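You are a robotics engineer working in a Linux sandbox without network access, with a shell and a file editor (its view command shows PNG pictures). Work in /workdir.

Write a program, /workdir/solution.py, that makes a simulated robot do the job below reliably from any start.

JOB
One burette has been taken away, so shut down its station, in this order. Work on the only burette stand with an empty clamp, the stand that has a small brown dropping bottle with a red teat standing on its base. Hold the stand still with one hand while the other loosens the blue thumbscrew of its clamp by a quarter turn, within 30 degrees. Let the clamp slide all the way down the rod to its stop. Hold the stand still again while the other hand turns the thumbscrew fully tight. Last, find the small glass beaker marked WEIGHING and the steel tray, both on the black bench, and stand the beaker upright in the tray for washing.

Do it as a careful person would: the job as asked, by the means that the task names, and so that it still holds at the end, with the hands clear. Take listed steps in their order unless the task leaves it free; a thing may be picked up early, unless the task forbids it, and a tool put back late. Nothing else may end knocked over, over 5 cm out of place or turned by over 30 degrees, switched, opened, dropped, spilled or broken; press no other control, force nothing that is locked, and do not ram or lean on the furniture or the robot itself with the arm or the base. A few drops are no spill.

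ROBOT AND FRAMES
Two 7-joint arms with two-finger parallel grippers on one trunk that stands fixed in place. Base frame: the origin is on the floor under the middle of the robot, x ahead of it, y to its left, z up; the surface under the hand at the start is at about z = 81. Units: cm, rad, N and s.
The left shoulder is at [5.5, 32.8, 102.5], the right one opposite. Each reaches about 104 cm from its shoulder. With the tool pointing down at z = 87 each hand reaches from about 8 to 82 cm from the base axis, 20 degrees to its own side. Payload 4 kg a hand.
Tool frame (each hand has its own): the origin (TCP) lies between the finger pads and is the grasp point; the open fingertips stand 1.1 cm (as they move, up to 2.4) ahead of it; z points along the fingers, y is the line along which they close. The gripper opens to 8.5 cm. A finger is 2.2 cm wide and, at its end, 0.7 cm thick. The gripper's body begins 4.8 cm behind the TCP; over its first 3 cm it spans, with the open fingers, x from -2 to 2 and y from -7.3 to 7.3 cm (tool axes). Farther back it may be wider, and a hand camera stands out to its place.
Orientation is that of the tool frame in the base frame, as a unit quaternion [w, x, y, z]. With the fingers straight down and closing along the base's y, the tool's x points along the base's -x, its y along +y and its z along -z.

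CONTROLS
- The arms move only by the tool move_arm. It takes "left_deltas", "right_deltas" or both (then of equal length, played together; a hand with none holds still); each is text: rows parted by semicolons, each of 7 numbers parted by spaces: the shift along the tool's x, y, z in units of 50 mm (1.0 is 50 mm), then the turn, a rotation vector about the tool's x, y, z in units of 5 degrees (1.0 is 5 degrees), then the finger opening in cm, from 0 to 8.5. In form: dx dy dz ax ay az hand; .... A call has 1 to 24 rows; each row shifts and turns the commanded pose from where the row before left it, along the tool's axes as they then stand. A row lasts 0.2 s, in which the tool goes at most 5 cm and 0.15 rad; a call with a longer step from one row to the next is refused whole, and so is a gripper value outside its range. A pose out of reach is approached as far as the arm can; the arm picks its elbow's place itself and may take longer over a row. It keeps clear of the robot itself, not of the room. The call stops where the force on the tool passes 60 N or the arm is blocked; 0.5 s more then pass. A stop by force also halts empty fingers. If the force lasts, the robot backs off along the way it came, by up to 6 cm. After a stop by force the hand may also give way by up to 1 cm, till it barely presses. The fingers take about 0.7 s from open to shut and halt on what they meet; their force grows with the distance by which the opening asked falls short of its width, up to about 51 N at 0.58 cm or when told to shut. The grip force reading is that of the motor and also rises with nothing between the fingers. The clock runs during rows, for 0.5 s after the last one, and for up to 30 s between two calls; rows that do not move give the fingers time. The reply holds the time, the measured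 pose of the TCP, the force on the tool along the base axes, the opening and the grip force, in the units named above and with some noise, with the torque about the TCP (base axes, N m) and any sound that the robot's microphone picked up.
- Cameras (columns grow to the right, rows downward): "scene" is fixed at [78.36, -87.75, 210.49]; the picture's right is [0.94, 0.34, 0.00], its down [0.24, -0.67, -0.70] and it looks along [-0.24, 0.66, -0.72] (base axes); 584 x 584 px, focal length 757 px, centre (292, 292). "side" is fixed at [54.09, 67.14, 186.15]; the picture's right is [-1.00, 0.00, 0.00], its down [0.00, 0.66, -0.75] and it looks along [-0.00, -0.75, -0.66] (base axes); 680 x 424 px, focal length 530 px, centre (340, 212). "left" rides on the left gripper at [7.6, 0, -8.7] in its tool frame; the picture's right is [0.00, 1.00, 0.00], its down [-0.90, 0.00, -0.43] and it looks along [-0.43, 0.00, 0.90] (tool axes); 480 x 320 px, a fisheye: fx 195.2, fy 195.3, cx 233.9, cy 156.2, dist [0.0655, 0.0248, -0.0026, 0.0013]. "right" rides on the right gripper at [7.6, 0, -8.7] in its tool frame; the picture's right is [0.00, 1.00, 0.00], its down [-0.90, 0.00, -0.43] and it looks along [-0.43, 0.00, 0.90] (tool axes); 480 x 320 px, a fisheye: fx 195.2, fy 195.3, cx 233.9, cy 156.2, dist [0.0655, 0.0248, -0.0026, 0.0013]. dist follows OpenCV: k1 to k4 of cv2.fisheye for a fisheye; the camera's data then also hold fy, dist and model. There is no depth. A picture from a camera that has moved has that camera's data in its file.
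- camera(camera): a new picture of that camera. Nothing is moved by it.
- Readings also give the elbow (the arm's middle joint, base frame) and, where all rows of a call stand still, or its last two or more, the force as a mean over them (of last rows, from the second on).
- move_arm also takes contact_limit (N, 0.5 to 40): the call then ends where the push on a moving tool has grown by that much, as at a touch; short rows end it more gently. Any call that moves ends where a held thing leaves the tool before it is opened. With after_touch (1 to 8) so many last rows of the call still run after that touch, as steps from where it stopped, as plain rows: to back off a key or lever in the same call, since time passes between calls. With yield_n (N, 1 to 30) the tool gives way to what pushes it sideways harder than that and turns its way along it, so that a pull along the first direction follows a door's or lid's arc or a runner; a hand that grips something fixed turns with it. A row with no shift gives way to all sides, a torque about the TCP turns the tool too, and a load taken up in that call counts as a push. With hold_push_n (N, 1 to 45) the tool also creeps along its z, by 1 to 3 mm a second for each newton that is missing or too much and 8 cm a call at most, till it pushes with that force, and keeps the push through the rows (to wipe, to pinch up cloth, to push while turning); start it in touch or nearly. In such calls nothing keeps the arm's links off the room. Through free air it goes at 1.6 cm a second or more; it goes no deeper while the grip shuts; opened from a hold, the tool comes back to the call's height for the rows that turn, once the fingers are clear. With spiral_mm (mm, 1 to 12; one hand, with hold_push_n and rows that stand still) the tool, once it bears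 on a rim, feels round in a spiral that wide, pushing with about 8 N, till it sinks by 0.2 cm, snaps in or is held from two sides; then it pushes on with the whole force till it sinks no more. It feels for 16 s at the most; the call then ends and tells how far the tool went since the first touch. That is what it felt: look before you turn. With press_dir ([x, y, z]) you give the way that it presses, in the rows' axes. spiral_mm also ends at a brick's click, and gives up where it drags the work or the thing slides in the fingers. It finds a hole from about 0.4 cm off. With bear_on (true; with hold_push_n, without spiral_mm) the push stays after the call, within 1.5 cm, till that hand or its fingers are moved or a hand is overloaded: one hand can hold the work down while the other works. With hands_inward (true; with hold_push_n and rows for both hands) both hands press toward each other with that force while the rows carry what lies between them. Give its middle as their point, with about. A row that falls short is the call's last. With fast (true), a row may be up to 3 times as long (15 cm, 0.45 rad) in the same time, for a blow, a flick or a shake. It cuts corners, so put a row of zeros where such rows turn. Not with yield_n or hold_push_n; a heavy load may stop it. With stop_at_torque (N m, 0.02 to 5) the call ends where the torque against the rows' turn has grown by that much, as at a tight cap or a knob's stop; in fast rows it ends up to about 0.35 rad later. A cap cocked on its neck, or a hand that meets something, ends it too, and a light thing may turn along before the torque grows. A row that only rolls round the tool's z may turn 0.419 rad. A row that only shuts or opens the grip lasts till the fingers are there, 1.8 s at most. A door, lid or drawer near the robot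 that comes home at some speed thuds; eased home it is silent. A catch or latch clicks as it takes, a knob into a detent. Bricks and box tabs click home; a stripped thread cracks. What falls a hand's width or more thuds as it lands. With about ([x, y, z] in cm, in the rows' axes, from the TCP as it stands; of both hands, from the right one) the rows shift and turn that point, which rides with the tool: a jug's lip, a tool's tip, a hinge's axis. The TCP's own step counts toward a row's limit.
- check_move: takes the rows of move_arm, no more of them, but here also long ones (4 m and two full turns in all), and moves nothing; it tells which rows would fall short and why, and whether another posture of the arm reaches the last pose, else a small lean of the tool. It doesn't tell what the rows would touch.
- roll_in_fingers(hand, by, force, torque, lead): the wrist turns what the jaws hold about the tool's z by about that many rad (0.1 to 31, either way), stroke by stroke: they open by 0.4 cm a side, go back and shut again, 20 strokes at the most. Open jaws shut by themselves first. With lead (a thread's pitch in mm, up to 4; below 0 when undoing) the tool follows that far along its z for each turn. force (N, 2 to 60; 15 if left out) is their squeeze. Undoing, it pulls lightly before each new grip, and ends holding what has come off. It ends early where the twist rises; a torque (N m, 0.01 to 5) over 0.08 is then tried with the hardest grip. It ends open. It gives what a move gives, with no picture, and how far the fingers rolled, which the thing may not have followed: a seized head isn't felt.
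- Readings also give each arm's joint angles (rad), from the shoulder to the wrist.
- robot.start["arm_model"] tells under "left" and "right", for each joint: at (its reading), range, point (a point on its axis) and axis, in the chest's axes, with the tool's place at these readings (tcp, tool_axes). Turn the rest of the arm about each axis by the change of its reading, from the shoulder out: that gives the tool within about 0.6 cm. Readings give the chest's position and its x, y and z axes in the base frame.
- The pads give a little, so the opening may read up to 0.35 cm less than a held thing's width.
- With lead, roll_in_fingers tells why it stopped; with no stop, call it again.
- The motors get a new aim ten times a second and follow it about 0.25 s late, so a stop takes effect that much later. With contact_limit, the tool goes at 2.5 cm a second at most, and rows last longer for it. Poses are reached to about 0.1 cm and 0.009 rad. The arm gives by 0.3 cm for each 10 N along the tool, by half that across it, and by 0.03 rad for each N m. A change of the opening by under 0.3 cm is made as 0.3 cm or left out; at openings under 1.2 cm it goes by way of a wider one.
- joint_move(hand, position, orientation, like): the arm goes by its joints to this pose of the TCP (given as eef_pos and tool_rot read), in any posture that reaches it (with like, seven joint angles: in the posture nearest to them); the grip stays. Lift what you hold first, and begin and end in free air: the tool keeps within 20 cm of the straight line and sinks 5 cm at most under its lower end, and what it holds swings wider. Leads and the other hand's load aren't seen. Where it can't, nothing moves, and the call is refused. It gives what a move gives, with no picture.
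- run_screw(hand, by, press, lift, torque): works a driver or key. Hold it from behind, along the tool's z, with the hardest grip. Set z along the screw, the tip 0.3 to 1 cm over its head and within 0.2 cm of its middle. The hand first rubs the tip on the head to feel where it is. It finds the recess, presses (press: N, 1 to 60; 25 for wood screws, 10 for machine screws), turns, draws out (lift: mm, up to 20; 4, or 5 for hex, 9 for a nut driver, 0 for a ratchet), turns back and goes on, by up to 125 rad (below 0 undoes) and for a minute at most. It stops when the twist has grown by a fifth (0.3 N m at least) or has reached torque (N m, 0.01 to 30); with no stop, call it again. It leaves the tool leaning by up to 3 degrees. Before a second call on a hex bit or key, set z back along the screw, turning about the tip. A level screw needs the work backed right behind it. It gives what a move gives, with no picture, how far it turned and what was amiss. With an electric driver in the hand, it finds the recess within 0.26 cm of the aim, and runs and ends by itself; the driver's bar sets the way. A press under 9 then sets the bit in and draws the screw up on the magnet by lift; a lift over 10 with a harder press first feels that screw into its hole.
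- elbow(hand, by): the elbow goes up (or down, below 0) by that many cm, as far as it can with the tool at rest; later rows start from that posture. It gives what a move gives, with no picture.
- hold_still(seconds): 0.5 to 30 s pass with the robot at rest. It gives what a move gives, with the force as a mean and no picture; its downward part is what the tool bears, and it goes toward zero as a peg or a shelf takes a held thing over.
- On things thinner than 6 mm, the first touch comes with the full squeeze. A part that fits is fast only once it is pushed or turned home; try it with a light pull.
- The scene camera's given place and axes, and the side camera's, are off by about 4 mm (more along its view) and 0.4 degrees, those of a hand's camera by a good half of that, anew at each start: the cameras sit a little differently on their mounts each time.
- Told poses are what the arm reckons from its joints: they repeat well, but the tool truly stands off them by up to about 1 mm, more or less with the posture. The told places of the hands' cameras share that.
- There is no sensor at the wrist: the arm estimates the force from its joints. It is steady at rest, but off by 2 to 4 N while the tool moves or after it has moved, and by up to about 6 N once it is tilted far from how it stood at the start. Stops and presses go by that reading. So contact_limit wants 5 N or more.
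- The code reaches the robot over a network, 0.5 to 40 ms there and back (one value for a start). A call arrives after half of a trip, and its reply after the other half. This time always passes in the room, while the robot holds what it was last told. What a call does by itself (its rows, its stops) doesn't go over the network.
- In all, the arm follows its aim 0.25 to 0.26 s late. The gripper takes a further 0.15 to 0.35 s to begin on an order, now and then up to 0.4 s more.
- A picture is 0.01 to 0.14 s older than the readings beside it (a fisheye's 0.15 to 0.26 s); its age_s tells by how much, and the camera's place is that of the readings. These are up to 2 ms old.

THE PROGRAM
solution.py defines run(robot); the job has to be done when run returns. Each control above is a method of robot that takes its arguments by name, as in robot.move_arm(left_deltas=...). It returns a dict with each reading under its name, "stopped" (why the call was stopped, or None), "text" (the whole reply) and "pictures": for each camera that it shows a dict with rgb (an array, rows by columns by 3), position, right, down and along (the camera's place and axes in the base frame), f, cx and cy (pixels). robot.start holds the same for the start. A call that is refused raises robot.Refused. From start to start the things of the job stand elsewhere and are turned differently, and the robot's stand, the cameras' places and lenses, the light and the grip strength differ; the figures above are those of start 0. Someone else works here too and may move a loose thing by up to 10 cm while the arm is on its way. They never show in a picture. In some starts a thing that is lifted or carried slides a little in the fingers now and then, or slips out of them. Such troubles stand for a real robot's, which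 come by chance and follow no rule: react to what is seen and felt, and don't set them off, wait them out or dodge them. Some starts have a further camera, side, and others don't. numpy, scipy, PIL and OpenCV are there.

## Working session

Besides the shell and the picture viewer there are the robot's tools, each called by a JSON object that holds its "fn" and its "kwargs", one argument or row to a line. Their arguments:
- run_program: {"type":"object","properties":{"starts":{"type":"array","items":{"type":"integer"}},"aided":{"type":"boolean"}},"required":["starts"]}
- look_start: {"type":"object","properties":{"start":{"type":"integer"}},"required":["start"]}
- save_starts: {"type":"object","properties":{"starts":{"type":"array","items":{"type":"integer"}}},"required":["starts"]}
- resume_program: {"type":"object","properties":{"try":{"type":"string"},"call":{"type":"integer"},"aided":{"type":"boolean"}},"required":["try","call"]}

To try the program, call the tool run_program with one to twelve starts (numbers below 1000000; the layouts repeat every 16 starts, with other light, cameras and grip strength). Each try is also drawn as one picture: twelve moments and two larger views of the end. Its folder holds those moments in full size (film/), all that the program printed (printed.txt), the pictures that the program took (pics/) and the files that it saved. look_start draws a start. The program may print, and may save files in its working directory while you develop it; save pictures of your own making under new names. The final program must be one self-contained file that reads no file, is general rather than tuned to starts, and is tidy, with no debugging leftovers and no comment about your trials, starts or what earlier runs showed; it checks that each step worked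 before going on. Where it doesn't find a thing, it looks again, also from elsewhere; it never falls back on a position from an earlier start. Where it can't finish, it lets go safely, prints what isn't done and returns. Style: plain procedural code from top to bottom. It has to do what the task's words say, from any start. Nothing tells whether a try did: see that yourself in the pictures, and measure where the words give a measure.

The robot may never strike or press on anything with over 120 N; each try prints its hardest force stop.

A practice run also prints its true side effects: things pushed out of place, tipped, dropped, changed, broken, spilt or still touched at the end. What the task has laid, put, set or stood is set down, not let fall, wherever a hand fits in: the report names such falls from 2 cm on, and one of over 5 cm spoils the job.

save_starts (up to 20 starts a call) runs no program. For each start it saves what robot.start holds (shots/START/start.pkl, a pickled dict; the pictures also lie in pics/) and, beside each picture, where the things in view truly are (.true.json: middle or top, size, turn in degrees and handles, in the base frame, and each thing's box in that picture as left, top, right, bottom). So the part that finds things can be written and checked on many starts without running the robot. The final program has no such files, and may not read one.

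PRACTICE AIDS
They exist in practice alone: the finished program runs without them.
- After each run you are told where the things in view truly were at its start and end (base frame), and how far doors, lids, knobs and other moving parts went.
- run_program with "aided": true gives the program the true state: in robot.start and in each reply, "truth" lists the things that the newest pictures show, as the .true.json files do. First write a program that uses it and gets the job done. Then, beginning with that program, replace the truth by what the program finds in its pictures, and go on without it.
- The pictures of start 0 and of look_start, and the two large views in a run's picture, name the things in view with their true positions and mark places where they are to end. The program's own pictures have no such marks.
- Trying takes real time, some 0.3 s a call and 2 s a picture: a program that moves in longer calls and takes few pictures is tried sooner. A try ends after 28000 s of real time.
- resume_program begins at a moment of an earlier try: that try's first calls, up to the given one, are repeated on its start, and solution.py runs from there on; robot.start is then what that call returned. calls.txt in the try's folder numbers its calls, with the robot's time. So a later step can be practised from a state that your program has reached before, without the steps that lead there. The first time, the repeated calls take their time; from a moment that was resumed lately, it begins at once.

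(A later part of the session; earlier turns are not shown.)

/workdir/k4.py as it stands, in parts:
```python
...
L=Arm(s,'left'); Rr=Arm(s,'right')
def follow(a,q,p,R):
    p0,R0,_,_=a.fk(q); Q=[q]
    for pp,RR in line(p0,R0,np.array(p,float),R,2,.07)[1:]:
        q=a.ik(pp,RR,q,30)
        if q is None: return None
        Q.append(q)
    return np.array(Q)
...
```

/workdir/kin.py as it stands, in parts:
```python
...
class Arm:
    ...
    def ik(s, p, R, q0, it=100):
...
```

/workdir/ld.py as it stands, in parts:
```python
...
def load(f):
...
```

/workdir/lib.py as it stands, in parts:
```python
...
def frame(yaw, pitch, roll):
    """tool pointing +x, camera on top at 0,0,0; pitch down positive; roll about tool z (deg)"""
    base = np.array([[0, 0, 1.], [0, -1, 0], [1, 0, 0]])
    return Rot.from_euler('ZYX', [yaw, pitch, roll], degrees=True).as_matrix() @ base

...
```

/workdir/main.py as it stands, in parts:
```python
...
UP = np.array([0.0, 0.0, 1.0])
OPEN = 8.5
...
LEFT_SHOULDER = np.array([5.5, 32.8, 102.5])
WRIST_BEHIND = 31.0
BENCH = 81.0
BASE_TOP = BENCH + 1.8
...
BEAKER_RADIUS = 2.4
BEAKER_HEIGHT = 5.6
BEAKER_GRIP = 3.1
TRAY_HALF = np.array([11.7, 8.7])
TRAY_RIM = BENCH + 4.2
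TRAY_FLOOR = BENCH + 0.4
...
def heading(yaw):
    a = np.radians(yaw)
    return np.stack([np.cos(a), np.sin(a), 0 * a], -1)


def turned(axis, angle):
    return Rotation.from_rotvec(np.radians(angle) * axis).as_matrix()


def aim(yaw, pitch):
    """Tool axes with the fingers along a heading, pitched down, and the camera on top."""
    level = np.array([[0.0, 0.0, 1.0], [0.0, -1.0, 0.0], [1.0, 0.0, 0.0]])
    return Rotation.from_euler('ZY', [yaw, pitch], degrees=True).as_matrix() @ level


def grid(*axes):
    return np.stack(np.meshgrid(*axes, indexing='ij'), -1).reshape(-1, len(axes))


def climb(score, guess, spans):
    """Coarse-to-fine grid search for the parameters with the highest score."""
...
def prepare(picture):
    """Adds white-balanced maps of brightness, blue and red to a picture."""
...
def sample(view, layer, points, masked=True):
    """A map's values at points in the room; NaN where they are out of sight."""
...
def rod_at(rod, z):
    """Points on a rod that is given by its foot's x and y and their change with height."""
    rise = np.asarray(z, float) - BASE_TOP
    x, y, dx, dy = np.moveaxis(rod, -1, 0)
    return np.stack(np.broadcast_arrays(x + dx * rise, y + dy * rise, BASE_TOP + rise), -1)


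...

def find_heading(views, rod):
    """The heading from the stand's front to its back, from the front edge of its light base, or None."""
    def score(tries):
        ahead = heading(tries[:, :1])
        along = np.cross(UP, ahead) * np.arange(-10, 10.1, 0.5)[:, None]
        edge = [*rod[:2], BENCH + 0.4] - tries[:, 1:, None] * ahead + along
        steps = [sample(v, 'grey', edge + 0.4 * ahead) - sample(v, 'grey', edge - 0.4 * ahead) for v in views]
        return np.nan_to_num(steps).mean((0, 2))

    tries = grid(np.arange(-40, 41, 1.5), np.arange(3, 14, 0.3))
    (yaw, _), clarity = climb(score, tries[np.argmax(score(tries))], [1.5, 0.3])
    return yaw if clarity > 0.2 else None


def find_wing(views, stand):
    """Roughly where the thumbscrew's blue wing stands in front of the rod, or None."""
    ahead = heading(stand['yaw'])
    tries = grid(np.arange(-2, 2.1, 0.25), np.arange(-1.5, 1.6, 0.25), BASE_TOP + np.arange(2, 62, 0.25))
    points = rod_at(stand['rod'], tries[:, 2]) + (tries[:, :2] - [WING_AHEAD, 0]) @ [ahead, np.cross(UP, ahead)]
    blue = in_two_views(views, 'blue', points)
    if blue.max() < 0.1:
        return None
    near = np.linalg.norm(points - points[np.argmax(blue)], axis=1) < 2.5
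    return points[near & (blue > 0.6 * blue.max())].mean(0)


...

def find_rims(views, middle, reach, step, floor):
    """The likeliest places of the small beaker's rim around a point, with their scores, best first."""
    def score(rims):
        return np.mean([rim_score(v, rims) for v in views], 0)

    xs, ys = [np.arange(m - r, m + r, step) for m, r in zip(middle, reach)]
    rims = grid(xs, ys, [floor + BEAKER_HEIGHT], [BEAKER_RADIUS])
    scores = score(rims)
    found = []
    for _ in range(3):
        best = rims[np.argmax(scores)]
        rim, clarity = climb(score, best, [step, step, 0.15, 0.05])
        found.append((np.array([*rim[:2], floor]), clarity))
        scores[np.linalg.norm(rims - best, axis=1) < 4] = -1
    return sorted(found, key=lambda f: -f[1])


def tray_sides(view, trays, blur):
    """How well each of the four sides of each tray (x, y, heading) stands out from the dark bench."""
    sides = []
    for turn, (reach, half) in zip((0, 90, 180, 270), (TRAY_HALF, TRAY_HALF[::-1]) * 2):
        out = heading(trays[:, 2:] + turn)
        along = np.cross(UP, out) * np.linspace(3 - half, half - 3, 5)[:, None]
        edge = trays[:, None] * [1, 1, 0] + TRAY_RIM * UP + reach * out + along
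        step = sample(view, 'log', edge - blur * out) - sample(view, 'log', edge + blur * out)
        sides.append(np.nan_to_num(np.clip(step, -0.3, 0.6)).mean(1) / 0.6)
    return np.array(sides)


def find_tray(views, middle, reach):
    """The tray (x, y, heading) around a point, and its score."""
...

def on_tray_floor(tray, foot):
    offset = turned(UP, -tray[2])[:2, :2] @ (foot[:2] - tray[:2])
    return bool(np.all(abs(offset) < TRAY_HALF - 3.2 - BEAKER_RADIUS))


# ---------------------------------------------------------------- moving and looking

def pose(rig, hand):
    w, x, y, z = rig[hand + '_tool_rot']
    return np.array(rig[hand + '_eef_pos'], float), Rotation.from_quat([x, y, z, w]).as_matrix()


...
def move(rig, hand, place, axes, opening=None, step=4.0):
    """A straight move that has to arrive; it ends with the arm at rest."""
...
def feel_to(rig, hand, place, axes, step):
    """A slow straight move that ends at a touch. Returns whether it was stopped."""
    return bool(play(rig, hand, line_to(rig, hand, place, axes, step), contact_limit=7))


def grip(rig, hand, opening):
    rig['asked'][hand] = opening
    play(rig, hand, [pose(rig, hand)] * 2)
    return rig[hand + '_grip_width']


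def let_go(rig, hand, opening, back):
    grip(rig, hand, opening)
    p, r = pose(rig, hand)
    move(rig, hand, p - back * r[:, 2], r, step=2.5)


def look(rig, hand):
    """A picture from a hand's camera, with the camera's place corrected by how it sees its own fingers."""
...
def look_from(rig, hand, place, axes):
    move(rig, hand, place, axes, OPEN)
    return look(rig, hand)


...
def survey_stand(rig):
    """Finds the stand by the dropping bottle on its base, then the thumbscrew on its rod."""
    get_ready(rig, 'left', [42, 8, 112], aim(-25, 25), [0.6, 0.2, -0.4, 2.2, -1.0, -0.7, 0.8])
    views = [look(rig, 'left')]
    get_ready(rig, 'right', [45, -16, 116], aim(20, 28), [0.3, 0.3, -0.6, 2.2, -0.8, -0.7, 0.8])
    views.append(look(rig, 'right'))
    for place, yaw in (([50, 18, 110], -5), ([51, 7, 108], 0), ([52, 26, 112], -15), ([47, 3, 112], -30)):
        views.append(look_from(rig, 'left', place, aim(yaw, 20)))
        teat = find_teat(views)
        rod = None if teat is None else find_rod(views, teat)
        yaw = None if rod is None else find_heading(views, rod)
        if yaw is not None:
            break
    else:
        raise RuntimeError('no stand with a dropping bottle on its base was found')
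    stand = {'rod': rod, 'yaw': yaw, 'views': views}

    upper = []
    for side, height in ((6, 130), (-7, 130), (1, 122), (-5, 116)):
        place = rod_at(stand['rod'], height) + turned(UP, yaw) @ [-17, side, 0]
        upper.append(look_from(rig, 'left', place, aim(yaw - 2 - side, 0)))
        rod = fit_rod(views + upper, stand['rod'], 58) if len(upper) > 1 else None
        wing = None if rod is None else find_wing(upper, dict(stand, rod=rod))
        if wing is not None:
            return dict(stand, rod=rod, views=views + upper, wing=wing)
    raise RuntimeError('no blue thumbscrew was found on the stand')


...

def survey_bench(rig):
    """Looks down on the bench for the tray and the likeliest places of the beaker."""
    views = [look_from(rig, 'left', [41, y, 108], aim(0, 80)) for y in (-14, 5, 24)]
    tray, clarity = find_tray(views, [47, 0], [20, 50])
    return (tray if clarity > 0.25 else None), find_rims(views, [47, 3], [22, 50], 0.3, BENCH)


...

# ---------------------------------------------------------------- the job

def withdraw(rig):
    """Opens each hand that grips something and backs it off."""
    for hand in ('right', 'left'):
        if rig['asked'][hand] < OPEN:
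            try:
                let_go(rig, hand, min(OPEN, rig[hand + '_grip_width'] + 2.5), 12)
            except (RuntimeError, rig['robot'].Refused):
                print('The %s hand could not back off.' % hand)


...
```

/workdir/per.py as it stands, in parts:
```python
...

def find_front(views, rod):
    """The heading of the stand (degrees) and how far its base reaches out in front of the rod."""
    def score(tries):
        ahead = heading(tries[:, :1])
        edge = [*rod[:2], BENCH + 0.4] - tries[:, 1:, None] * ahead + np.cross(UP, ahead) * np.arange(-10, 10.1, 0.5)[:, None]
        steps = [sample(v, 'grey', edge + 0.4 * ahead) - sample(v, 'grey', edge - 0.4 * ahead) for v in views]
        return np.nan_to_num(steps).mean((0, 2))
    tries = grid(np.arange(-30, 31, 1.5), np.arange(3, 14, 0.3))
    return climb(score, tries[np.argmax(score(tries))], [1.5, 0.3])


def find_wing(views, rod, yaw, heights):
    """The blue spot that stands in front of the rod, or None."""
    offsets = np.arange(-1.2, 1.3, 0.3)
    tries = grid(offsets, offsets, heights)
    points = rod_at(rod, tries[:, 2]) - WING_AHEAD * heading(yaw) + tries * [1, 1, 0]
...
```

View /workdir/v/a.png

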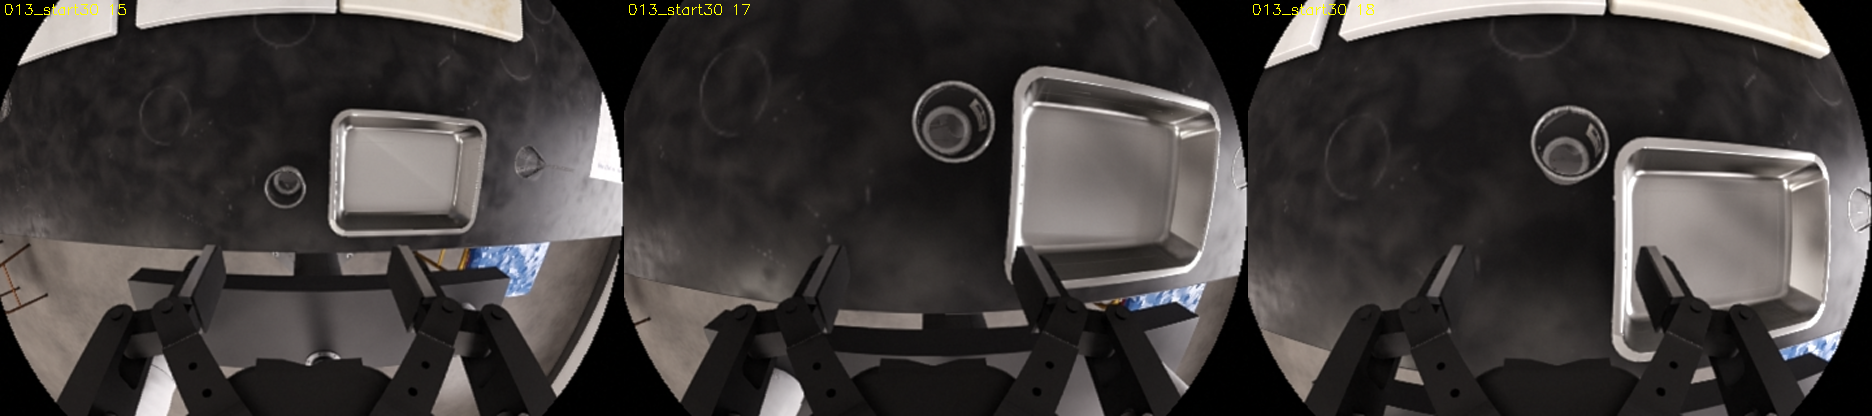

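```bash
cd /workdir && for s in 19 22; do echo == $s; sed -n '/pick_up/,$p' runs/013_start$s/log.txt | cut -c1-170; done; python3 - <<'E'
import pickle,numpy as np
s=pickle.load(open('/workdir/shots/0/start.pkl','rb'))
print(s['arm_model']['left']['range'])
E
cat k7.py; cat lib.py | head -40
```

```text
== 19
    pick_up -> True
l t=133.6 n=6 p=[46.46 21.93 89.77] z=[ 0.26  0.   -0.97] e=[-0.04 -0.03 -0.03] 0.002 F=[1.3, 0.7, -2.8] M=[-0.03, 0.12, -0.07] w=4.51 q=[-0.6  0.9 -1.5  2.1 -1.9 -1.2  1
l t=137.1 n=15 p=[47.15 -9.49 89.85] z=[ 0.18 -0.19 -0.96] e=[-0.    0.06  0.05] 0.008 F=[-0.7, 1.5, -1.2] M=[-0.13, -0.05, -0.05] w=4.51 q=[ 0.2  1.1 -1.4  1.5 -1.8 -1.3
    mount_error -> [-0.01 -0.03  0.64]
PIC 18 right [([73.0, 16.2, 91.4], 0.2), ([47.2, -9.6, 89.7], 0), ([47.0, -10.0, 83.1], 0)]
    find_tray -> ([ 47.1  -10.2   88.25], 0.59)
l t=139.1 n=6 p=[47.08 -9.49 86.96] z=[ 0.18 -0.19 -0.96] e=[-0.07  0.   -0.04] 0.000 F=[0.3, 0.2, 0.5] M=[0.12, 0.06, -0.03] w=4.51 q=[ 0.2  1.2 -1.4  1.5 -1.8 -1.3  2.2
l t=143.9 n=22 p=[47.16 -9.5  84.53] z=[ 0.18 -0.19 -0.96] e=[ 0.01 -0.01  0.83] 0.000 F=[-0.3, 0.0, 0.3] M=[0.04, -0.15, -0.02] w=4.51 q=[ 0.2  1.2 -1.4  1.6 -1.8 -1.2  
    set_down -> True
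    carry_to_tray -> True
l t=145.3 n=1 p=[47.15 -9.49 84.53] z=[ 0.18 -0.19 -0.96] e=[-0.01  0.01  0.  ] 0.000 F=[-0.4, 0.2, -0.4] M=[0.03, -0.15, -0.03] w=7.03 q=[ 0.2  1.2 -1.4  1.6 -1.8 -1.2  
l t=147.0 n=6 p=[45.44 -7.78 93.2 ] z=[ 0.18 -0.18 -0.97] e=[-0.06  0.   -0.01] 0.008 F=[0.6, 0.8, -2.0] M=[-0.11, 0.1, -0.16] w=7.03 q=[ 0.1  1.1 -1.5  1.5 -1.9 -1.4  2.
l t=148.3 n=4 p=[42.88 -5.2  95.96] z=[ 0.33 -0.33 -0.88] e=[ 0.05  0.03 -0.02] 0.003 F=[0.6, 0.5, -1.3] M=[-0.05, 0.0, -0.21] w=8.50 q=[-0.   0.9 -1.6  1.9 -1.7 -1.2  2.
PIC 19 left [([73.0, 16.2, 91.4], 0.2), ([47.2, -9.6, 84.4], 0), ([47.0, -10.0, 83.1], 0)]
    find_tray -> ([46.9  -9.85 90.  ], 0.87)
    find_rims -> (([47.2  -9.53 81.4 ], 0.41), ([ 51.84 -17.31  81.4 ], 0.32), ([ 41.67 -17.38  81.4 ], 0.25))
l t=150.5 n=7 p=[40.81 -8.89 96.04] z=[ 0.47 -0.09 -0.88] e=[-0.08 -0.1   0.06] 0.008 F=[0.1, 1.4, -1.1] M=[-0.02, 0.02, -0.13] w=8.50 q=[ 0.4  0.8 -1.3  1.7 -1.8 -1.4  1
PIC 20 left [([73.0, 16.2, 91.4], 0.2), ([47.2, -9.6, 84.4], 0), ([47.0, -10.0, 83.1], 0)]
    find_tray -> ([46.9  -9.85 89.5 ], 0.87)
    find_rims -> (([47.15 -9.49 81.4 ], 0.65), ([ 51.93 -17.78  81.4 ], 0.30), ([48.72 -4.44 81.4 ], 0.14))
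    beaker_in_tray -> True
== 22
    pick_up -> True
l t=127.7 n=6 p=[52.3  12.21 89.84] z=[ 0.47 -0.   -0.88] e=[0.03 0.06 0.04] 0.000 F=[0.4, 0.5, -3.7] M=[0.01, -0.1, 0.02] w=4.58 q=[-0.2  0.8 -1.3  2.  -1.7 -1.1  1.4]  
l t=131.4 n=16 p=[ 46.98 -20.02  89.73] z=[ 0.33 -0.33 -0.88] e=[-0.07 -0.02 -0.07] 0.006 F=[1.4, 1.4, -2.8] M=[-0.24, 0.03, -0.1] w=4.58 q=[ 0.4  1.1 -1.3  1.5 -1.6 -1.1
    mount_error -> [0.05 0.09 0.11]
PIC 18 right [([72.9, 6.1, 91.4], 0.0), ([47.1, -20.0, 89.5], 0), ([47.0, -20.0, 83.1], 0)]
    find_tray -> ([ 47.2  -20.25  90.75], 0.67)
l t=133.3 n=6 p=[ 47.08 -20.07  86.93] z=[ 0.34 -0.33 -0.88] e=[ 0.1  -0.05 -0.07] 0.003 F=[0.3, 1.6, -0.5] M=[-0.24, 0.07, 0.03] w=4.58 q=[ 0.4  1.1 -1.3  1.5 -1.6 -1.1 
l t=138.1 n=22 p=[ 47.05 -20.08  84.58] z=[ 0.33 -0.34 -0.88] e=[ 0.07 -0.06  0.88] 0.006 F=[1.0, 1.1, -0.4] M=[-0.19, 0.06, 0.06] w=4.58 q=[ 0.4  1.2 -1.2  1.5 -1.6 -1. 
    set_down -> True
    carry_to_tray -> True
l t=139.4 n=1 p=[ 47.05 -20.08  84.58] z=[ 0.33 -0.34 -0.88] e=[0. 0. 0.] 0.000 F=[1.0, 1.1, -0.9] M=[-0.21, 0.04, 0.07] w=7.03 q=[ 0.4  1.2 -1.2  1.5 -1.6 -1.   2. ]   
l t=141.1 n=6 p=[ 44.01 -17.01  92.48] z=[ 0.33 -0.34 -0.88] e=[-0.04  0.04 -0.03] 0.000 F=[-0.1, 1.7, -1.7] M=[-0.18, -0.24, 0.11] w=7.03 q=[ 0.3  1.  -1.3  1.6 -1.7 -1.
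l t=142.2 n=3 p=[ 42.76 -15.72  96.  ] z=[ 0.33 -0.33 -0.88] e=[ 0.03 -0.04  0.02] 0.003 F=[0.7, 1.6, -1.3] M=[-0.31, -0.11, -0.18] w=8.50 q=[ 0.3  0.9 -1.4  1.6 -1.8 -1.
PIC 19 left [([72.9, 6.1, 91.4], 0.0), ([47.1, -20.1, 84.4], 0), ([47.0, -20.0, 83.1], 0)]
    find_tray -> ([ 46.85 -20.2   89.25], 0.87)
    find_rims -> (([ 47.17 -20.18  81.4 ], 0.41), ([ 52.1  -27.86  81.4 ], 0.32), ([ 41.56 -27.96  81.4 ], 0.24))
l t=144.4 n=7 p=[ 40.84 -19.17  96.01] z=[ 0.46 -0.08 -0.88] e=[ 0.   -0.03  0.03] 0.003 F=[0.2, 1.1, -1.2] M=[-0.07, -0.12, 0.0] w=8.50 q=[ 0.6  0.9 -1.2  1.3 -1.8 -1.4 
PIC 20 left [([72.9, 6.1, 91.4], 0.0), ([47.1, -20.1, 84.4], 0), ([47.0, -20.0, 83.1], 0)]
    find_tray -> ([ 46.95 -20.25  88.75], 0.87)
    find_rims -> (([ 47.12 -20.16  81.4 ], 0.62), ([ 52.03 -28.07  81.4 ], 0.24), ([ 48.77 -14.74  81.4 ], 0.16))
    beaker_in_tray -> True
[[-3.05433, 3.05433], [-2.19911, 2.19911], [-3.05433, 3.05433], [0.03491, 2.53073], [-3.05433, 3.05433], [-2.04204, 2.04204], [-3.05433, 3.05433]]
from k6 import *
def sweep(a,q0,q1):
    o=[]
    for t in np.linspace(0,1,30):
        p,R,P,A=a.fk(q0+(q1-q0)*t); o+= [p+R@v for v in ([0,5,1.2],[0,-5,1.2],[9.8,0,-9],[0,7.3,-5],[0,-7.3,-5])]
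    o=np.array(o); return o.min(0).round(),o.max(0).round()
def chain(a,seq,ts,verbose=False):
    q=a.at; worst=(9,''); jm=[]
    for n,p,R,*like in seq:
        if like:
            q1=near(a,p,R,like[0])
            if q1 is None: return 'fail '+n
            lo,hi=sweep(a,q,q1); jm.append('%s dx%.0f z%.0f'%(n,ts[0]-hi[0],lo[2])); Q=np.array([q1])
        else: Q=spin(a,q,p,R) if n.startswith('turn') else follow(a,q,p,R)
        if Q is None: return 'fail '+n
        q=Q[-1]; M=np.minimum(Q-a.rng[:,0],a.rng[:,1]-Q).min(0); m=M.min()
        worst=min(worst,(round(float(m),2),n+':j%d'%(M.argmin()+1)))
        if verbose: P=a.fk(q)[2]; print('  ',n,q,'el',P[3].round(),'wr',P[5].round(),'%.2f'%m)
    return worst,jm
def fullL(ts):
    T=seqT(ts);B=seqB(ts)
    return [('ready',np.array([42,8,112.]),frame(-25,25,0),[.6,.2,-.4,2.2,-1,-.7,.8]),('sv',np.array([48,12,116.]),frame(-5,30,0)),(*T[0],[.2,.4,-.8,1.7,-1.2,-1.3,1.3]),*T[1:],(*B[0],[.6,.8,-.4,2,-1.25,-1.2,.8]),*B[1:]]
def fullR(ts):
    rod=lambda z: ts+[4,0,0]+(ts[2]-z)*np.array([0,-.03,-1]); R=frame(40,0,0)
    return [('ready',np.array([44,-14,112.]),frame(25,25,0),[.3,.3,-.6,2.2,-.8,-.7,.8]),('pre',*at(rod(110),R,12),[-.1,.65,-.63,2.14,.3,-1.04,.23]),('hold',*at(rod(110),R,0)),('back',*at(rod(110),R,17)),('pre2',*at(rod(120),R,12)),('hold2',*at(rod(120),R,0)),('back2',*at(rod(120),R,14)),('park',np.array([46,-34,124.]),frame(0,35,0))]
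if __name__=='__main__':
  for a,f in [(L,fullL),(Rr,fullR)]:
    for x in(63,68,73):
        for y in (7.6,17.6):
            ts=np.array([x,y,134.4]); print(x,y,chain(a,f(ts),ts))
    ts=np.array([63,12.6,134.4]); chain(a,f(ts),ts,True)
import numpy as np, cv2, pickle, time
from scipy.spatial.transform import Rotation as Rot

def pose(r, hand):
    w, x, y, z = r[hand + '_tool_rot']
    return np.array(r[hand + '_eef_pos'], float), Rot.from_quat([x, y, z, w]).as_matrix()

def quat(R):
    x, y, z, w = Rot.from_matrix(R).as_quat()
    return [float(w), float(x), float(y), float(z)]

def frame(yaw, pitch, roll):
    """tool pointing +x, camera on top at 0,0,0; pitch down positive; roll about tool z (deg)"""
    base = np.array([[0, 0, 1.], [0, -1, 0], [1, 0, 0]])
    return Rot.from_euler('ZYX', [yaw, pitch, roll], degrees=True).as_matrix() @ base

def path_rows(poses, grip):
    rows = []
    for (p0, R0), (p1, R1) in zip(poses, poses[1:]):
        d = R0.T @ (p1 - p0) / 5
        a = np.degrees(Rot.from_matrix(R0.T @ R1).as_rotvec()) / 5
        rows.append(' '.join('%.5f' % v for v in [*d, *a, grip]))
    return rows

def line(p0, R0, p1, R1, step=4.0, turn=0.13):
    rv = Rot.from_matrix(R0.T @ R1).as_rotvec()
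    n = max(1, int(np.ceil(max(np.linalg.norm(p1 - p0) / step, np.linalg.norm(rv) / turn))))
    return [(p0 + (p1 - p0) * k / n, R0 @ Rot.from_rotvec(rv * k / n).as_matrix()) for k in range(n + 1)]

def brief(r, hand):
    p, R = pose(r, hand)
    return '%s t=%.1f p=%s z=%s x=%s F=%s M=%s w=%.2f g=%.1f q=%s el=%s st=%s' % (hand, r['time'], p, R[:, 2].round(3), R[:, 0].round(3), r[hand + '_contact_force'], r[hand + '_moment'], r[hand + '_grip_width'], r[hand + '_grasp_force'], np.round(r[hand + '_joint angles'], 2), r[hand + '_elbow'], r['stopped'])

def go(robot, r, hand, p, R, grip, step=4.0, turn=0.13, **kw):
    p0, R0 = pose(r, hand)
    rows = path_rows(line(p0, R0, np.array(p, float), R, step, turn), grip)
    for i in range(0, len(rows), 24):
        r = robot.move_arm(**{hand + '_deltas': '; '.join(rows[i:i + 24])}, **kw)
        if r['stopped']:
            break
```

```bash
cd /workdir && for d in runs/013_*; do echo $d $(grep -E "locate_wing -> \(|take_wing|find_heading" $d/log.txt | sed 's/ *[a-z_]* -> //' | tr '\n' ' ') "|" $(grep -E "find_rims" $d/log.txt | sed -E 's/\[[^]]*\], //g; s/ *find_rims -> //; s/[()]//g' | cut -d, -f1,2 | tr '\n' ';') "|" $(grep find_tray $d/log.txt | sed -E 's/.*\], //; s/\)//'); done
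```

```text
runs/013_start16 0.22 ([ 67.98 7.78 134.33], -0.35) 1.08 ([67.87 6.47 91.37], -104.22) 1.32 | 0.90, 0.23;1.00, 0.20;0.62, 0.28; | 0.79 0.82 0.93
runs/013_start17 0.50 ([ 67.93 17.55 134.4 ], 0.34) 1.08 ([67.98 16.19 91.42], -102.18) 1.31 | 0.95, 0.34;1.00, 0.19;0.78, 0.27; | 0.97 0.72 0.87
runs/013_start19 0.22 ([ 73.18 17.66 134.26], -0.63) 1.08 ([72.99 16.3 91.28], -104.92) 1.33 | 0.84, 0.26;1.00, 0.20;0.41, 0.32;0.65, 0.30; | 0.89 0.59 0.87 0.87
runs/013_start20 0.22 ([ 67.91 17.67 134.4 ], -0.86) 1.08 ([67.95 16.28 91.43], -104.42) 1.32 | 0.81, 0.32;0.91, 0.16;1.00, 0.31; | 0.93 0.61 0.87
runs/013_start22 0.12 ([ 72.94 7.55 134.45], 0.16) 1.08 ([72.91 6.05 91.47], -103.78) 1.33 | 0.91, 0.24;1.00, 0.24;0.41, 0.32;0.62, 0.24; | 0.84 0.67 0.87 0.87
runs/013_start24 0.31 ([ 67.97 12.58 134.32], 0.24) 1.08 ([67.86 11.2 91.37], -103.14) 1.32 | 0.91, 0.19;1.00, 0.14;0.81, 0.31; | 0.73 0.58 0.87
runs/013_start25 -0.25 ([ 67.89 7.59 134.39], -0.31) 1.08 ([67.96 6.19 91.37], -103.52) 1.31 | 0.85, 0.27;1.00, 0.14;0.71, 0.32; | 0.83 0.73 0.87
runs/013_start26 0.03 ([ 67.96 7.6 134.36], 0.27) 1.08 ([68. 6.25 91.33], -103.64) 1.32 | 0.88, 0.30;1.00, 0.19;0.67, 0.22; | 0.88 0.57 0.93
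runs/013_start27 0.03 ([ 67.88 12.57 134.32], 0.75) 1.08 ([67.84 11.23 91.45], -102.12) 1.32 | 0.81, 0.11;0.93, 0.09;0.96, 0.29; | 0.70 0.54 0.82
runs/013_start29 0.31 ([ 62.97 12.56 134.42], -0.76) 1.08 ([63.04 11.15 91.34], -104.56) 1.32 | 0.93, 0.24;1.00, 0.17;0.74, 0.26; | 0.59 0.81 0.87
runs/013_start30 0.22 ([ 67.89 17.62 134.42], 0.19) 1.08 ([68. 16.19 91.38], -101.43) 1.32 | 0.90, 0.32;1.00, 0.19;1.00, 0.13;1.00, 0.19;1.00, 0.19; | 0.91
runs/013_start31 -0.06 ([ 63.03 7.63 134.38], -0.32) 1.09 ([63.02 6.23 91.38], -104.57) 1.33 | 0.93, 0.14;1.00, 0.19;0.79, 0.27; | 0.47 0.58 0.86
```

```bash
cd /workdir && cat > e20.py <<'E'
import glob,pickle,numpy as np,main as M
from main import *
np.set_printoptions(precision=2,suppress=True,linewidth=200)
def mk(mode,cap):
    def rim_score(view, rims):
        outward = heading(np.arange(0, 360, 15))
        middle, radius = rims[:, None, :3], rims[:, None, 3:]
        blur = np.linalg.norm(middle - view['position'], axis=-1, keepdims=True) * 2.5 / view['f']
        inner, line, outer = [sample(view, 'log', middle + (radius + k * blur) * outward) for k in (-1, 0, 1)]
        s = line - np.maximum(inner, outer)
        if mode: s = np.maximum(s, np.minimum(inner, outer) - line)
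        return np.nan_to_num(np.clip(s, -cap/4, cap)).mean(1) / cap
    return rim_score
for d in sorted(glob.glob('runs/01[23]_*')):
    V=pickle.load(open(d+'/views.pkl','rb'))
    for i,v in enumerate(V):
        b=v['truth'].get('weighing beaker')
        if i<19 or abs(b['centre'][2]-84.4)>.15: continue
        w=prepare(v); o=[]
        for mode,cap in ((0,.12),(0,.06),(1,.12),(1,.06)):
            M.rim_score=mk(mode,cap)
            r=find_rims([w],b['centre'],[7,7],.15,81.4)
            t=[s for p,s in r if np.linalg.norm(p[:2]-b['centre'][:2])<.6]; f=[s for p,s in r if np.linalg.norm(p[:2]-b['centre'][:2])>=.6]
            o.append('%.2f/%.2f'%(max(t+[0]),max(f)))
        print(d[-2:],i,o)
E
python3 e20.py
```

```text
18 19 ['0.76/0.25', '0.97/0.27', '0.76/0.32', '0.97/0.49']
21 19 ['0.72/0.19', '0.97/0.23', '0.72/0.37', '0.97/0.42']
23 19 ['0.28/0.15', '0.46/0.20', '0.47/0.26', '0.62/0.36']
23 20 ['0.50/0.15', '0.69/0.15', '0.63/0.20', '0.85/0.31']
23 21 ['0.94/0.18', '1.00/0.22', '0.94/0.27', '1.00/0.34']
28 19 ['0.96/0.23', '1.00/0.22', '0.96/0.34', '1.00/0.39']
16 19 ['0.62/0.21', '0.78/0.27', '0.71/0.39', '0.84/0.53']
17 19 ['0.78/0.21', '0.92/0.26', '0.78/0.36', '0.92/0.44']
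19 19 ['0.41/0.18', '0.63/0.26', '0.56/0.29', '0.71/0.52']
19 20 ['0.65/0.16', '0.76/0.22', '0.80/0.26', '0.90/0.34']
20 19 ['1.00/0.27', '1.00/0.34', '1.00/0.37', '1.00/0.52']
22 19 ['0.41/0.18', '0.58/0.19', '0.56/0.35', '0.67/0.40']
22 20 ['0.63/0.17', '0.75/0.15', '0.72/0.24', '0.88/0.33']
24 19 ['0.81/0.16', '1.00/0.20', '0.81/0.35', '1.00/0.35']
25 19 ['0.71/0.18', '0.91/0.28', '0.71/0.42', '0.91/0.43']
26 19 ['0.67/0.22', '0.82/0.30', '0.70/0.32', '0.82/0.39']
27 19 ['0.96/0.15', '1.00/0.21', '0.96/0.24', '1.00/0.43']
29 19 ['0.74/0.23', '0.94/0.29', '0.74/0.34', '0.94/0.43']
31 19 ['0.79/0.23', '0.95/0.28', '0.79/0.36', '0.95/0.45']
```

```bash
cd /workdir && cat > k11.py <<'E'
from k4 import *
q0=np.array([-0.1,0.7,-1.6,1.5,-2.3,-1.6,1.7]); q0=L.ik(np.array([41,5,108.]),frame(0,80,0),q0)
for b in ([32,2],[42,5],[52,5],[37,-5],[47,-5],[57,-3],[60,-12],[35,18],[32,34],[45,36],[66,5],[66,30]):
    print('beaker',b)
    for pitch in (50,62,75,90):
        o=[]
        for yaw in range(-90,91,15):
            R=frame(yaw,pitch,0); p=np.array([*b,84.1]); q=q0; m=9
            for pp,RR in ((p-16*R[:,2],R),(p,R),(p+[0,0,6],R),([42,-18,90],frame(-45,pitch,0))):
                Q=follow(L,q,pp,RR)
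                if Q is None: m=-1;break
                q=Q[-1]; m=min(m,np.minimum(Q-L.rng[:,0],L.rng[:,1]-Q).min())
            o.append('%4.1f/%2.0f'%(m,np.linalg.norm(p-31*R[:,2]-[5.5,32.8,102.5])))
        print(pitch,' '.join(o))
E
python3 k11.py
```

```text
beaker [32, 2]
50  0.1/29  0.0/25 -1.0/22 -1.0/21 -1.0/23  0.1/27  0.3/32  0.4/37  0.3/42  0.2/47  0.1/51 -1.0/55 -1.0/57
62  0.2/32  0.2/30  0.1/28  0.1/28  0.2/29  0.2/31  0.3/34  0.4/38  0.4/42  0.3/45  0.3/48  0.2/51  0.1/53
75  0.2/37  0.4/36  0.4/35  0.3/35  0.4/35  0.4/36  0.4/38  0.4/40  0.4/42  0.4/44  0.4/45  0.4/47  0.4/48
90  0.2/43  0.3/43  0.4/43  0.4/43  0.4/43  0.4/43  0.4/43  0.4/43  0.4/43  0.4/43  0.4/43  0.4/43  0.4/43
beaker [42, 5]
50 -1.0/38  0.2/33  0.1/29 -1.0/27  0.0/27  0.1/29  0.3/33  0.4/38  0.4/43  0.2/48  0.1/53 -1.0/57 -1.0/60
62 -1.0/40  0.2/37  0.3/34  0.3/33  0.3/33  0.3/34  0.4/37  0.4/40  0.4/43  0.4/47  0.3/51  0.2/54  0.1/57
75 -1.0/43  0.2/41  0.4/40  0.4/40  0.4/40  0.4/40  0.4/41  0.4/43  0.4/45  0.4/47  0.4/49  0.4/51  0.3/52
90 -1.0/48  0.2/48  0.3/48  0.3/48  0.4/48  0.4/48  0.4/48  0.4/48  0.4/48  0.4/48  0.4/48  0.4/48  0.4/48
beaker [52, 5]
50 -1.0/47 -1.0/43  0.4/38  0.2/36  0.2/35  0.3/36  0.4/39  0.4/43  0.4/48  0.3/53  0.1/58 -1.0/63 -1.0/67
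62 -1.0/49 -1.0/46  0.3/43  0.4/41  0.4/41  0.4/41  0.4/43  0.4/46  0.4/50  0.4/53  0.2/57  0.1/60 -1.0/64
75 -1.0/52 -1.0/50  0.2/49  0.4/48  0.4/48  0.4/48  0.4/49  0.4/50  0.4/52  0.4/54  0.4/56  0.3/58  0.2/60
90 -1.0/56 -1.0/56  0.1/56  0.3/56  0.3/56  0.3/56  0.4/56  0.4/56  0.4/56  0.4/56  0.4/56  0.4/56  0.4/56
beaker [37, -5]
50  0.1/37  0.2/33  0.1/30  0.1/30  0.2/32  0.3/35  0.4/40  0.4/45  0.2/50  0.1/55 -1.0/59 -1.0/63 -1.0/66
62  0.1/40  0.4/38  0.4/36  0.4/36  0.4/37  0.4/39  0.4/42  0.4/46  0.4/50  0.2/53  0.1/57  0.0/59 -1.0/62
75  0.1/45  0.4/44  0.4/43  0.4/43  0.4/43  0.4/44  0.4/46  0.4/48  0.4/50  0.4/52  0.3/54  0.3/55  0.2/57
90  0.1/51  0.3/51  0.3/51  0.4/51  0.4/51  0.4/51  0.4/51  0.4/51  0.4/51  0.4/51  0.4/51  0.4/51  0.4/51
beaker [47, -5]
50 -1.0/46  0.2/41  0.3/38  0.2/37  0.3/37  0.4/40  0.4/44  0.4/49  0.3/54  0.1/59 -1.0/64 -1.0/68 -1.0/71
62 -1.0/48  0.2/45  0.4/43  0.4/43  0.4/43  0.4/45  0.4/47  0.4/51  0.4/54  0.2/58  0.1/62 -1.0/65 -1.0/67
75 -1.0/52  0.1/51  0.4/50  0.4/49  0.4/50  0.4/50  0.4/52  0.4/54  0.4/55  0.3/58  0.3/60  0.2/61  0.1/63
90 -1.0/58  0.0/58  0.2/58  0.3/58  0.3/58  0.3/58  0.4/58  0.4/58  0.4/58  0.4/58  0.4/58  0.4/58  0.4/58
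beaker [57, -3]
50 -1.0/54 -1.0/49  0.4/46  0.4/44  0.4/43  0.4/45  0.4/48  0.4/52  0.3/57  0.2/63 -1.0/68 -1.0/72 -1.0/76
62 -1.0/56 -1.0/53  0.3/51  0.4/49  0.4/49  0.4/50  0.4/52  0.4/55  0.4/59  0.2/62  0.1/66 -1.0/70 -1.0/73
75 -1.0/60 -1.0/58  0.2/57  0.4/56  0.4/56  0.4/56  0.4/57  0.4/59  0.4/61  0.3/63  0.2/65  0.1/67 -1.0/69
90 -1.0/64 -1.0/64 -1.0/64  0.2/64  0.2/64  0.2/64  0.2/64  0.3/64  0.3/64  0.3/64  0.3/64  0.3/64  0.3/64
beaker [60, -12]
50 -1.0/60 -1.0/56  0.4/53  0.4/51  0.4/51  0.4/53  0.4/57  0.4/61  0.3/66 -1.0/72 -1.0/77 -1.0/81 -1.0/85
62 -1.0/63 -1.0/60  0.2/58  0.4/57  0.4/57  0.4/58  0.4/61  0.4/64  0.3/67 -1.0/71 -1.0/75 -1.0/78 -1.0/81
75 -1.0/67 -1.0/65  0.1/64  0.4/64  0.4/64  0.4/64  0.4/66  0.3/67  0.2/69 -1.0/71 -1.0/73 -1.0/75 -1.0/77
90 -1.0/72 -1.0/72 -1.0/72 -1.0/72 -1.0/72 -1.0/72 -1.0/72 -1.0/72 -1.0/72 -1.0/72 -1.0/72 -1.0/72 -1.0/72
beaker [35, 18]
50 -1.0/30  0.0/25 -1.0/20 -1.0/16 -1.0/14 -1.0/15 -1.0/18 -1.0/23  0.1/28  0.3/33  0.3/38  0.2/42  0.2/46
62  0.0/31  0.1/27  0.0/24 -1.0/22 -1.0/21 -1.0/21 -1.0/23  0.1/26  0.2/29  0.3/33  0.4/36  0.4/40  0.3/43
75  0.0/32  0.2/31  0.2/29  0.1/28  0.1/28  0.1/28  0.2/29  0.2/30  0.2/32  0.3/33  0.4/35  0.4/37  0.4/39
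90  0.1/35  0.3/35  0.3/35  0.4/35  0.4/35  0.4/35  0.4/35  0.4/35  0.4/35  0.4/35  0.4/35  0.4/35  0.3/35
beaker [32, 34]
50 -1.0/34 -1.0/30 -1.0/25 -1.0/20 -1.0/15 -1.0/11 -1.0/ 9 -1.0/10 -1.0/14 -1.0/19 -1.0/24  0.1/28  0.3/33
62 -1.0/32 -1.0/29  0.0/25 -1.0/22 -1.0/19 -1.0/16 -1.0/15 -1.0/16 -1.0/18 -1.0/21  0.0/24  0.1/28  0.2/31
75 -1.0/30  0.0/28  0.1/27  0.0/25 -1.0/23 -1.0/22 -1.0/22 -1.0/22 -1.0/23  0.0/24  0.1/26  0.1/28  0.2/30
90 -1.0/29  0.1/29  0.1/29  0.2/29  0.2/29  0.2/29  0.2/29  0.2/29  0.2/29  0.2/29  0.2/29  0.2/29  0.2/29
beaker [45, 36]
50 -1.0/46 -1.0/41 -1.0/36  0.0/31  0.0/26 -1.0/23 -1.0/21 -1.0/21 -1.0/24  0.1/28  0.3/33  0.4/38  0.3/43
62 -1.0/44 -1.0/41 -1.0/37  0.1/33  0.2/30  0.1/28  0.1/27  0.1/27  0.1/29  0.2/31  0.3/35  0.4/38  0.4/42
75 -1.0/43 -1.0/41 -1.0/39  0.2/37  0.4/35  0.3/34  0.3/34  0.3/34  0.3/35  0.4/36  0.4/38  0.4/39  0.4/41
90 -1.0/42 -1.0/42 -1.0/42  0.2/42  0.2/42  0.3/42  0.3/42  0.4/42  0.4/42  0.4/42  0.4/42  0.4/42  0.4/42
beaker [66, 5]
50 -1.0/61 -1.0/56  0.0/52  0.4/49  0.4/47  0.4/47  0.4/49  0.4/53  0.4/58  0.3/63  0.1/68 -1.0/73 -1.0/77
62 -1.0/63 -1.0/59 -1.0/56  0.4/54  0.4/53  0.4/53  0.4/54  0.4/57  0.4/60  0.3/64  0.1/67 -1.0/71 -1.0/74
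75 -1.0/65 -1.0/63 -1.0/61  0.2/60  0.4/60  0.4/60  0.4/60  0.4/62  0.4/63  0.3/65  0.2/67 -1.0/69 -1.0/71
90 -1.0/68 -1.0/68 -1.0/68 -1.0/68  0.1/68  0.2/68  0.2/68  0.2/68  0.2/68  0.2/68  0.2/68  0.2/68  0.2/68
beaker [66, 30]
50 -1.0/63 -1.0/58 -1.0/53 -1.0/48  0.4/44  0.4/42  0.4/41  0.4/42  0.4/45  0.4/50  0.4/55  0.2/60  0.0/65
62 -1.0/62 -1.0/59 -1.0/55 -1.0/52  0.3/49  0.4/47  0.4/47  0.4/48  0.4/50  0.4/53  0.4/56  0.3/60  0.1/64
75 -1.0/62 -1.0/60 -1.0/58 -1.0/56  0.2/55  0.4/54  0.4/54  0.4/54  0.4/55  0.4/57  0.4/58  0.3/60  0.3/63
90 -1.0/62 -1.0/62 -1.0/62 -1.0/62 -1.0/62  0.2/62  0.2/62  0.3/62  0.3/62  0.3/62  0.3/62  0.3/62  0.4/62
```

```bash
cd /workdir && python3 - <<'E'
s=open('main.py').read()
def rep(a,b):
    global s
    assert s.count(a)==1,(s.count(a),a)
    s=s.replace(a,b)
def between(a,b,new):
    global s
    i=s.index(a); j=s.index(b,i); s=s[:i]+new+s[j:]
between("def find_heading(","def find_wing(",'''def find_front(views, rod):
    """The heading from the stand's front to its back and a point on its base's front edge, or None."""
    def score(tries):
        ahead = heading(tries[:, :1])
        along = np.cross(UP, ahead) * np.arange(-10, 10.1, 0.5)[:, None]
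        edge = [*rod[:2], BENCH + 0.4] - tries[:, 1:, None] * ahead + along
        steps = [sample(v, 'grey', edge + 0.4 * ahead) - sample(v, 'grey', edge - 0.4 * ahead) for v in views]
        return np.nan_to_num(steps).mean((0, 2))

    tries = grid(np.arange(-40, 41, 1.5), np.arange(3, 14, 0.3))
    (yaw, depth), clarity = climb(score, tries[np.argmax(score(tries))], [1.5, 0.3])
    return (yaw, rod_at(rod, BASE_TOP) - depth * heading(yaw)) if clarity > 0.2 else None


''')
rep("""        yaw = None if rod is None else find_heading(views, rod)
        if yaw is not None:
            break""","""        found = None if rod is None else find_front(views, rod)
        if found is not None:
            break""")
rep("""    stand = {'rod': rod, 'yaw': yaw, 'views': views}
""","""    yaw, front = found
    stand = {'rod': rod, 'yaw': yaw, 'front': front}
""")
between("def find_rims(","def tray_sides(",'''def find_beaker(views, middle, reach, step, floor):
    """The likeliest place of the small beaker's foot around a point, from its rim, and its score."""
    def score(rims):
        return np.mean([rim_score(v, rims) for v in views], 0)

    xs, ys = [np.arange(m - r, m + r, step) for m, r in zip(middle, reach)]
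    rims = grid(xs, ys, [floor + BEAKER_HEIGHT], [BEAKER_RADIUS])
    rim, clarity = climb(score, rims[np.argmax(score(rims))], [step, step, 0.15, 0.05])
    return np.array([*rim[:2], floor]), clarity


''')
between("def on_tray_floor(","# ---------------------------------------------------------------- moving",'''def gap_to_tray(tray, points):
    """How far points lie outside the tray's outline, seen from above; below zero inside it."""
    offsets = (points[..., :2] - tray[:2]) @ turned(UP, tray[2])[:2, :2]
    return (abs(offsets) - TRAY_HALF).max(-1)


''')
between("def survey_bench(","# ---------------------------------------------------------------- the job",'''def survey_bench(rig, x, y):
    """Looks down on the bench for the tray and the beaker; each is None if it is not seen."""
    views = [look_from(rig, 'left', [x, y + side, 108], aim(0, 80)) for side in (-19, 0, 19)]
    tray, tray_clarity = find_tray(views, [47, 0], [20, 50])
    foot, foot_clarity = find_beaker(views, [47, 12], [22, 38], 0.3, BENCH)
    return (tray if tray_clarity > 0.25 else None), (foot if foot_clarity > 0.2 else None)


def follow_tray(view, tray):
    """The tray's place as a view shows it, or else the last known one."""
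    seen, clarity = find_tray([view], tray, [12, 12])
    return seen if clarity > 0.4 else tray


def choose_grasp(stand, tray, foot, blocked):
    """The heading and pitch that keep the hand off the tray and the stands and the wrist in easy reach."""
    fingers = grid([-1.1, 1.1], [-4.5, -2.3, 2.3, 4.5], [-2.6, 2.0])
    outline = np.vstack([fingers, [9.8, 0, -8.7]])

    def merit(grasp):
        yaw, pitch = grasp
        axes = aim(yaw, pitch)
        room = min(gap_to_tray(tray, foot + fingers @ axes.T).min(),
                   ((stand['front'] - foot - outline @ axes.T) @ heading(stand['yaw'])).min(), 1.2)
        reach = np.linalg.norm(foot + BEAKER_GRIP * UP - WRIST_BEHIND * axes[:, 2] - LEFT_SHOULDER)
        strain = 0.3 * max(36 - reach, reach - 64, 0) + 0.003 * (abs(yaw) + abs(pitch - 62))
        return room - strain - any(abs(yaw - other) < 25 for other in blocked)

    return max([(yaw, pitch) for pitch in (50, 62, 75, 90) for yaw in range(-30, pitch + 1, 15)], key=merit)


def pick_up(rig, stand, tray, foot):
    """Comes down on the beaker in stages, starting again if it was moved. Returns whether it is held."""
    blocked = []
    for _ in range(6):
        yaw, pitch = choose_grasp(stand, tray, foot, blocked)
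        axes = aim(yaw, pitch)
        for back in (16, 10, 6):
            view = look_from(rig, 'left', foot + BEAKER_GRIP * UP - back * axes[:, 2], axes)
            seen, clarity = find_beaker([view], foot, [13, 13], 0.15, BENCH)
            if clarity < 0.5:
                return False
            moved, foot = np.linalg.norm(seen - foot), seen
            if moved > 1.2:
                break
        else:
            move(rig, 'left', foot + BEAKER_GRIP * UP - 6 * axes[:, 2], axes, 7)
            if feel_to(rig, 'left', foot + BEAKER_GRIP * UP, axes, 0.5):
                blocked.append(yaw)
            elif 4.0 < grip(rig, 'left', 0) < 5.2:
                return True
            let_go(rig, 'left', 7, 7)
    return False


def holds_beaker(rig):
    return rig['asked']['left'] == 0 and rig['left_grip_width'] > 4.0


def set_down(rig):
    """Lowers the held beaker until it touches. Returns whether that was at about the bench's level."""
    p, r = pose(rig, 'left')
    if not feel_to(rig, 'left', np.array([*p[:2], TRAY_FLOOR + BEAKER_GRIP + 2]), r, 0.5):
        feel_to(rig, 'left', np.array([*p[:2], BENCH + BEAKER_GRIP - 0.4]), r, 0.15)
    return pose(rig, 'left')[0][2] < TRAY_RIM + BEAKER_GRIP - 0.8


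def carry_to_tray(rig, tray):
    """Carries the beaker over the tray's rim and sets it down, the right hand's camera watching the tray."""
    height = TRAY_RIM + BEAKER_GRIP + 1.8
    axes = aim(-45, np.degrees(np.arccos(pose(rig, 'left')[1][2, 0])))
    try:
        for _ in range(4):
            p, r = pose(rig, 'left')
            move(rig, 'left', [*p[:2], height], r, step=1.5)
            move(rig, 'left', [*tray[:2], height], axes, step=2.5)
            aimed, tray = tray, follow_tray(look(rig, 'right'), tray)
            if not holds_beaker(rig) or np.linalg.norm(tray[:2] - aimed[:2]) < 1.5 and set_down(rig):
                return tray
    except RuntimeError:
        if not holds_beaker(rig):
            return tray
    raise RuntimeError('the beaker could not be brought down into the tray')


def beaker_in_tray(rig, tray):
    """Looks into the tray from a few sides for the rim of the upright beaker."""
    for yaw, pitch in ((-45, 62), (-45, 80), (-10, 62), (-25, 50)):
        axes = aim(yaw, pitch)
        view = look_from(rig, 'left', [*tray[:2], TRAY_FLOOR + BEAKER_GRIP] - 13 * axes[:, 2], axes)
        tray = follow_tray(view, tray)
        foot, clarity = find_beaker([view], tray, [7, 7], 0.15, TRAY_FLOOR)
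        if clarity > 0.4 and gap_to_tray(tray, foot) < -4.5:
            return True
    return False


def stand_beaker_in_tray(rig, stand):
    move(rig, 'right', [46, -44, 126], aim(30, 30), OPEN)
    move(rig, 'left', [47, 3, 108], aim(-35, 25), OPEN)
    move(rig, 'left', [44, 5, 108], aim(-35, 80))
    for x, y in ((41, 5), (38, 9), (46, 12), (41, 3), (44, 7)):
        tray, foot = survey_bench(rig, x, y)
        if tray is None or foot is None:
            continue
        move(rig, 'right', [tray[0] - 2, tray[1] - 24, 118], aim(60, 45))
        if gap_to_tray(tray, foot) > 0 and pick_up(rig, stand, tray, foot):
            tray = carry_to_tray(rig, tray)
            let_go(rig, 'left', 7, 9)
        p, r = pose(rig, 'left')
        move(rig, 'left', [*p[:2], max(p[2], TRAY_RIM + 11)], r)
        if beaker_in_tray(rig, tray):
            return
    raise RuntimeError('the beaker could not be stood in the tray')


''')
rep('''    """Opens each hand that grips something and backs it off."""
    for hand in ('right', 'left'):
        if rig['asked'][hand] < OPEN:
            try:
''','''    """Opens each hand that grips something and backs it off; a held beaker is set down first."""
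    for hand in ('right', 'left'):
        if rig['asked'][hand] < OPEN:
            try:
                if hand == 'left' and holds_beaker(rig):
                    set_down(rig)
''')
open('main.py','w').write(s)
d=open('dbg.py').read().replace('find_heading','find_front').replace('find_rims','find_beaker choose_grasp')
open('dbg.py','w').write(d)
E
cat main.py dbg.py > solution.py; cat > k12.py <<'E'
from main import *
st={'yaw':0.,'front':np.array([65,5,82.8])}; tray=np.array([42,-10,90.])
for b in ([49.6,4.9],[42,4.3],[42,5],[42,6],[42,7],[42,7.5],[34,4.5],[52,4],[53.3,2],[53.3,-3],[54,-8],[62.4,5],[60,5],[58,5],[32,30],[40,20],[50,20]):
    print(b,choose_grasp(st,tray,np.array([*b,81]),[]),choose_grasp(st,tray,np.array([*b,81]),[choose_grasp(st,tray,np.array([*b,81]),[])[0]]))
E
python3 k12.py
```

```text
[49.6, 4.9] (75, 90) (45, 90)
[42, 4.3] (90, 90) (90, 90)
[42, 5] (90, 90) (90, 90)
[42, 6] (75, 75) (45, 90)
[42, 7] (60, 75) (90, 90)
[42, 7.5] (0, 75) (45, 75)
[34, 4.5] (90, 90) (-30, 90)
[52, 4] (45, 62) (75, 75)
[53.3, 2] (15, 75) (45, 90)
[53.3, -3] (0, 90) (0, 90)
[54, -8] (0, 75) (0, 75)
[62.4, 5] (0, 50) (0, 50)
[60, 5] (0, 50) (-30, 62)
[58, 5] (0, 62) (-30, 62)
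[32, 30] (0, 90) (-30, 90)
[40, 20] (0, 90) (45, 75)
[50, 20] (0, 75) (30, 62)
```

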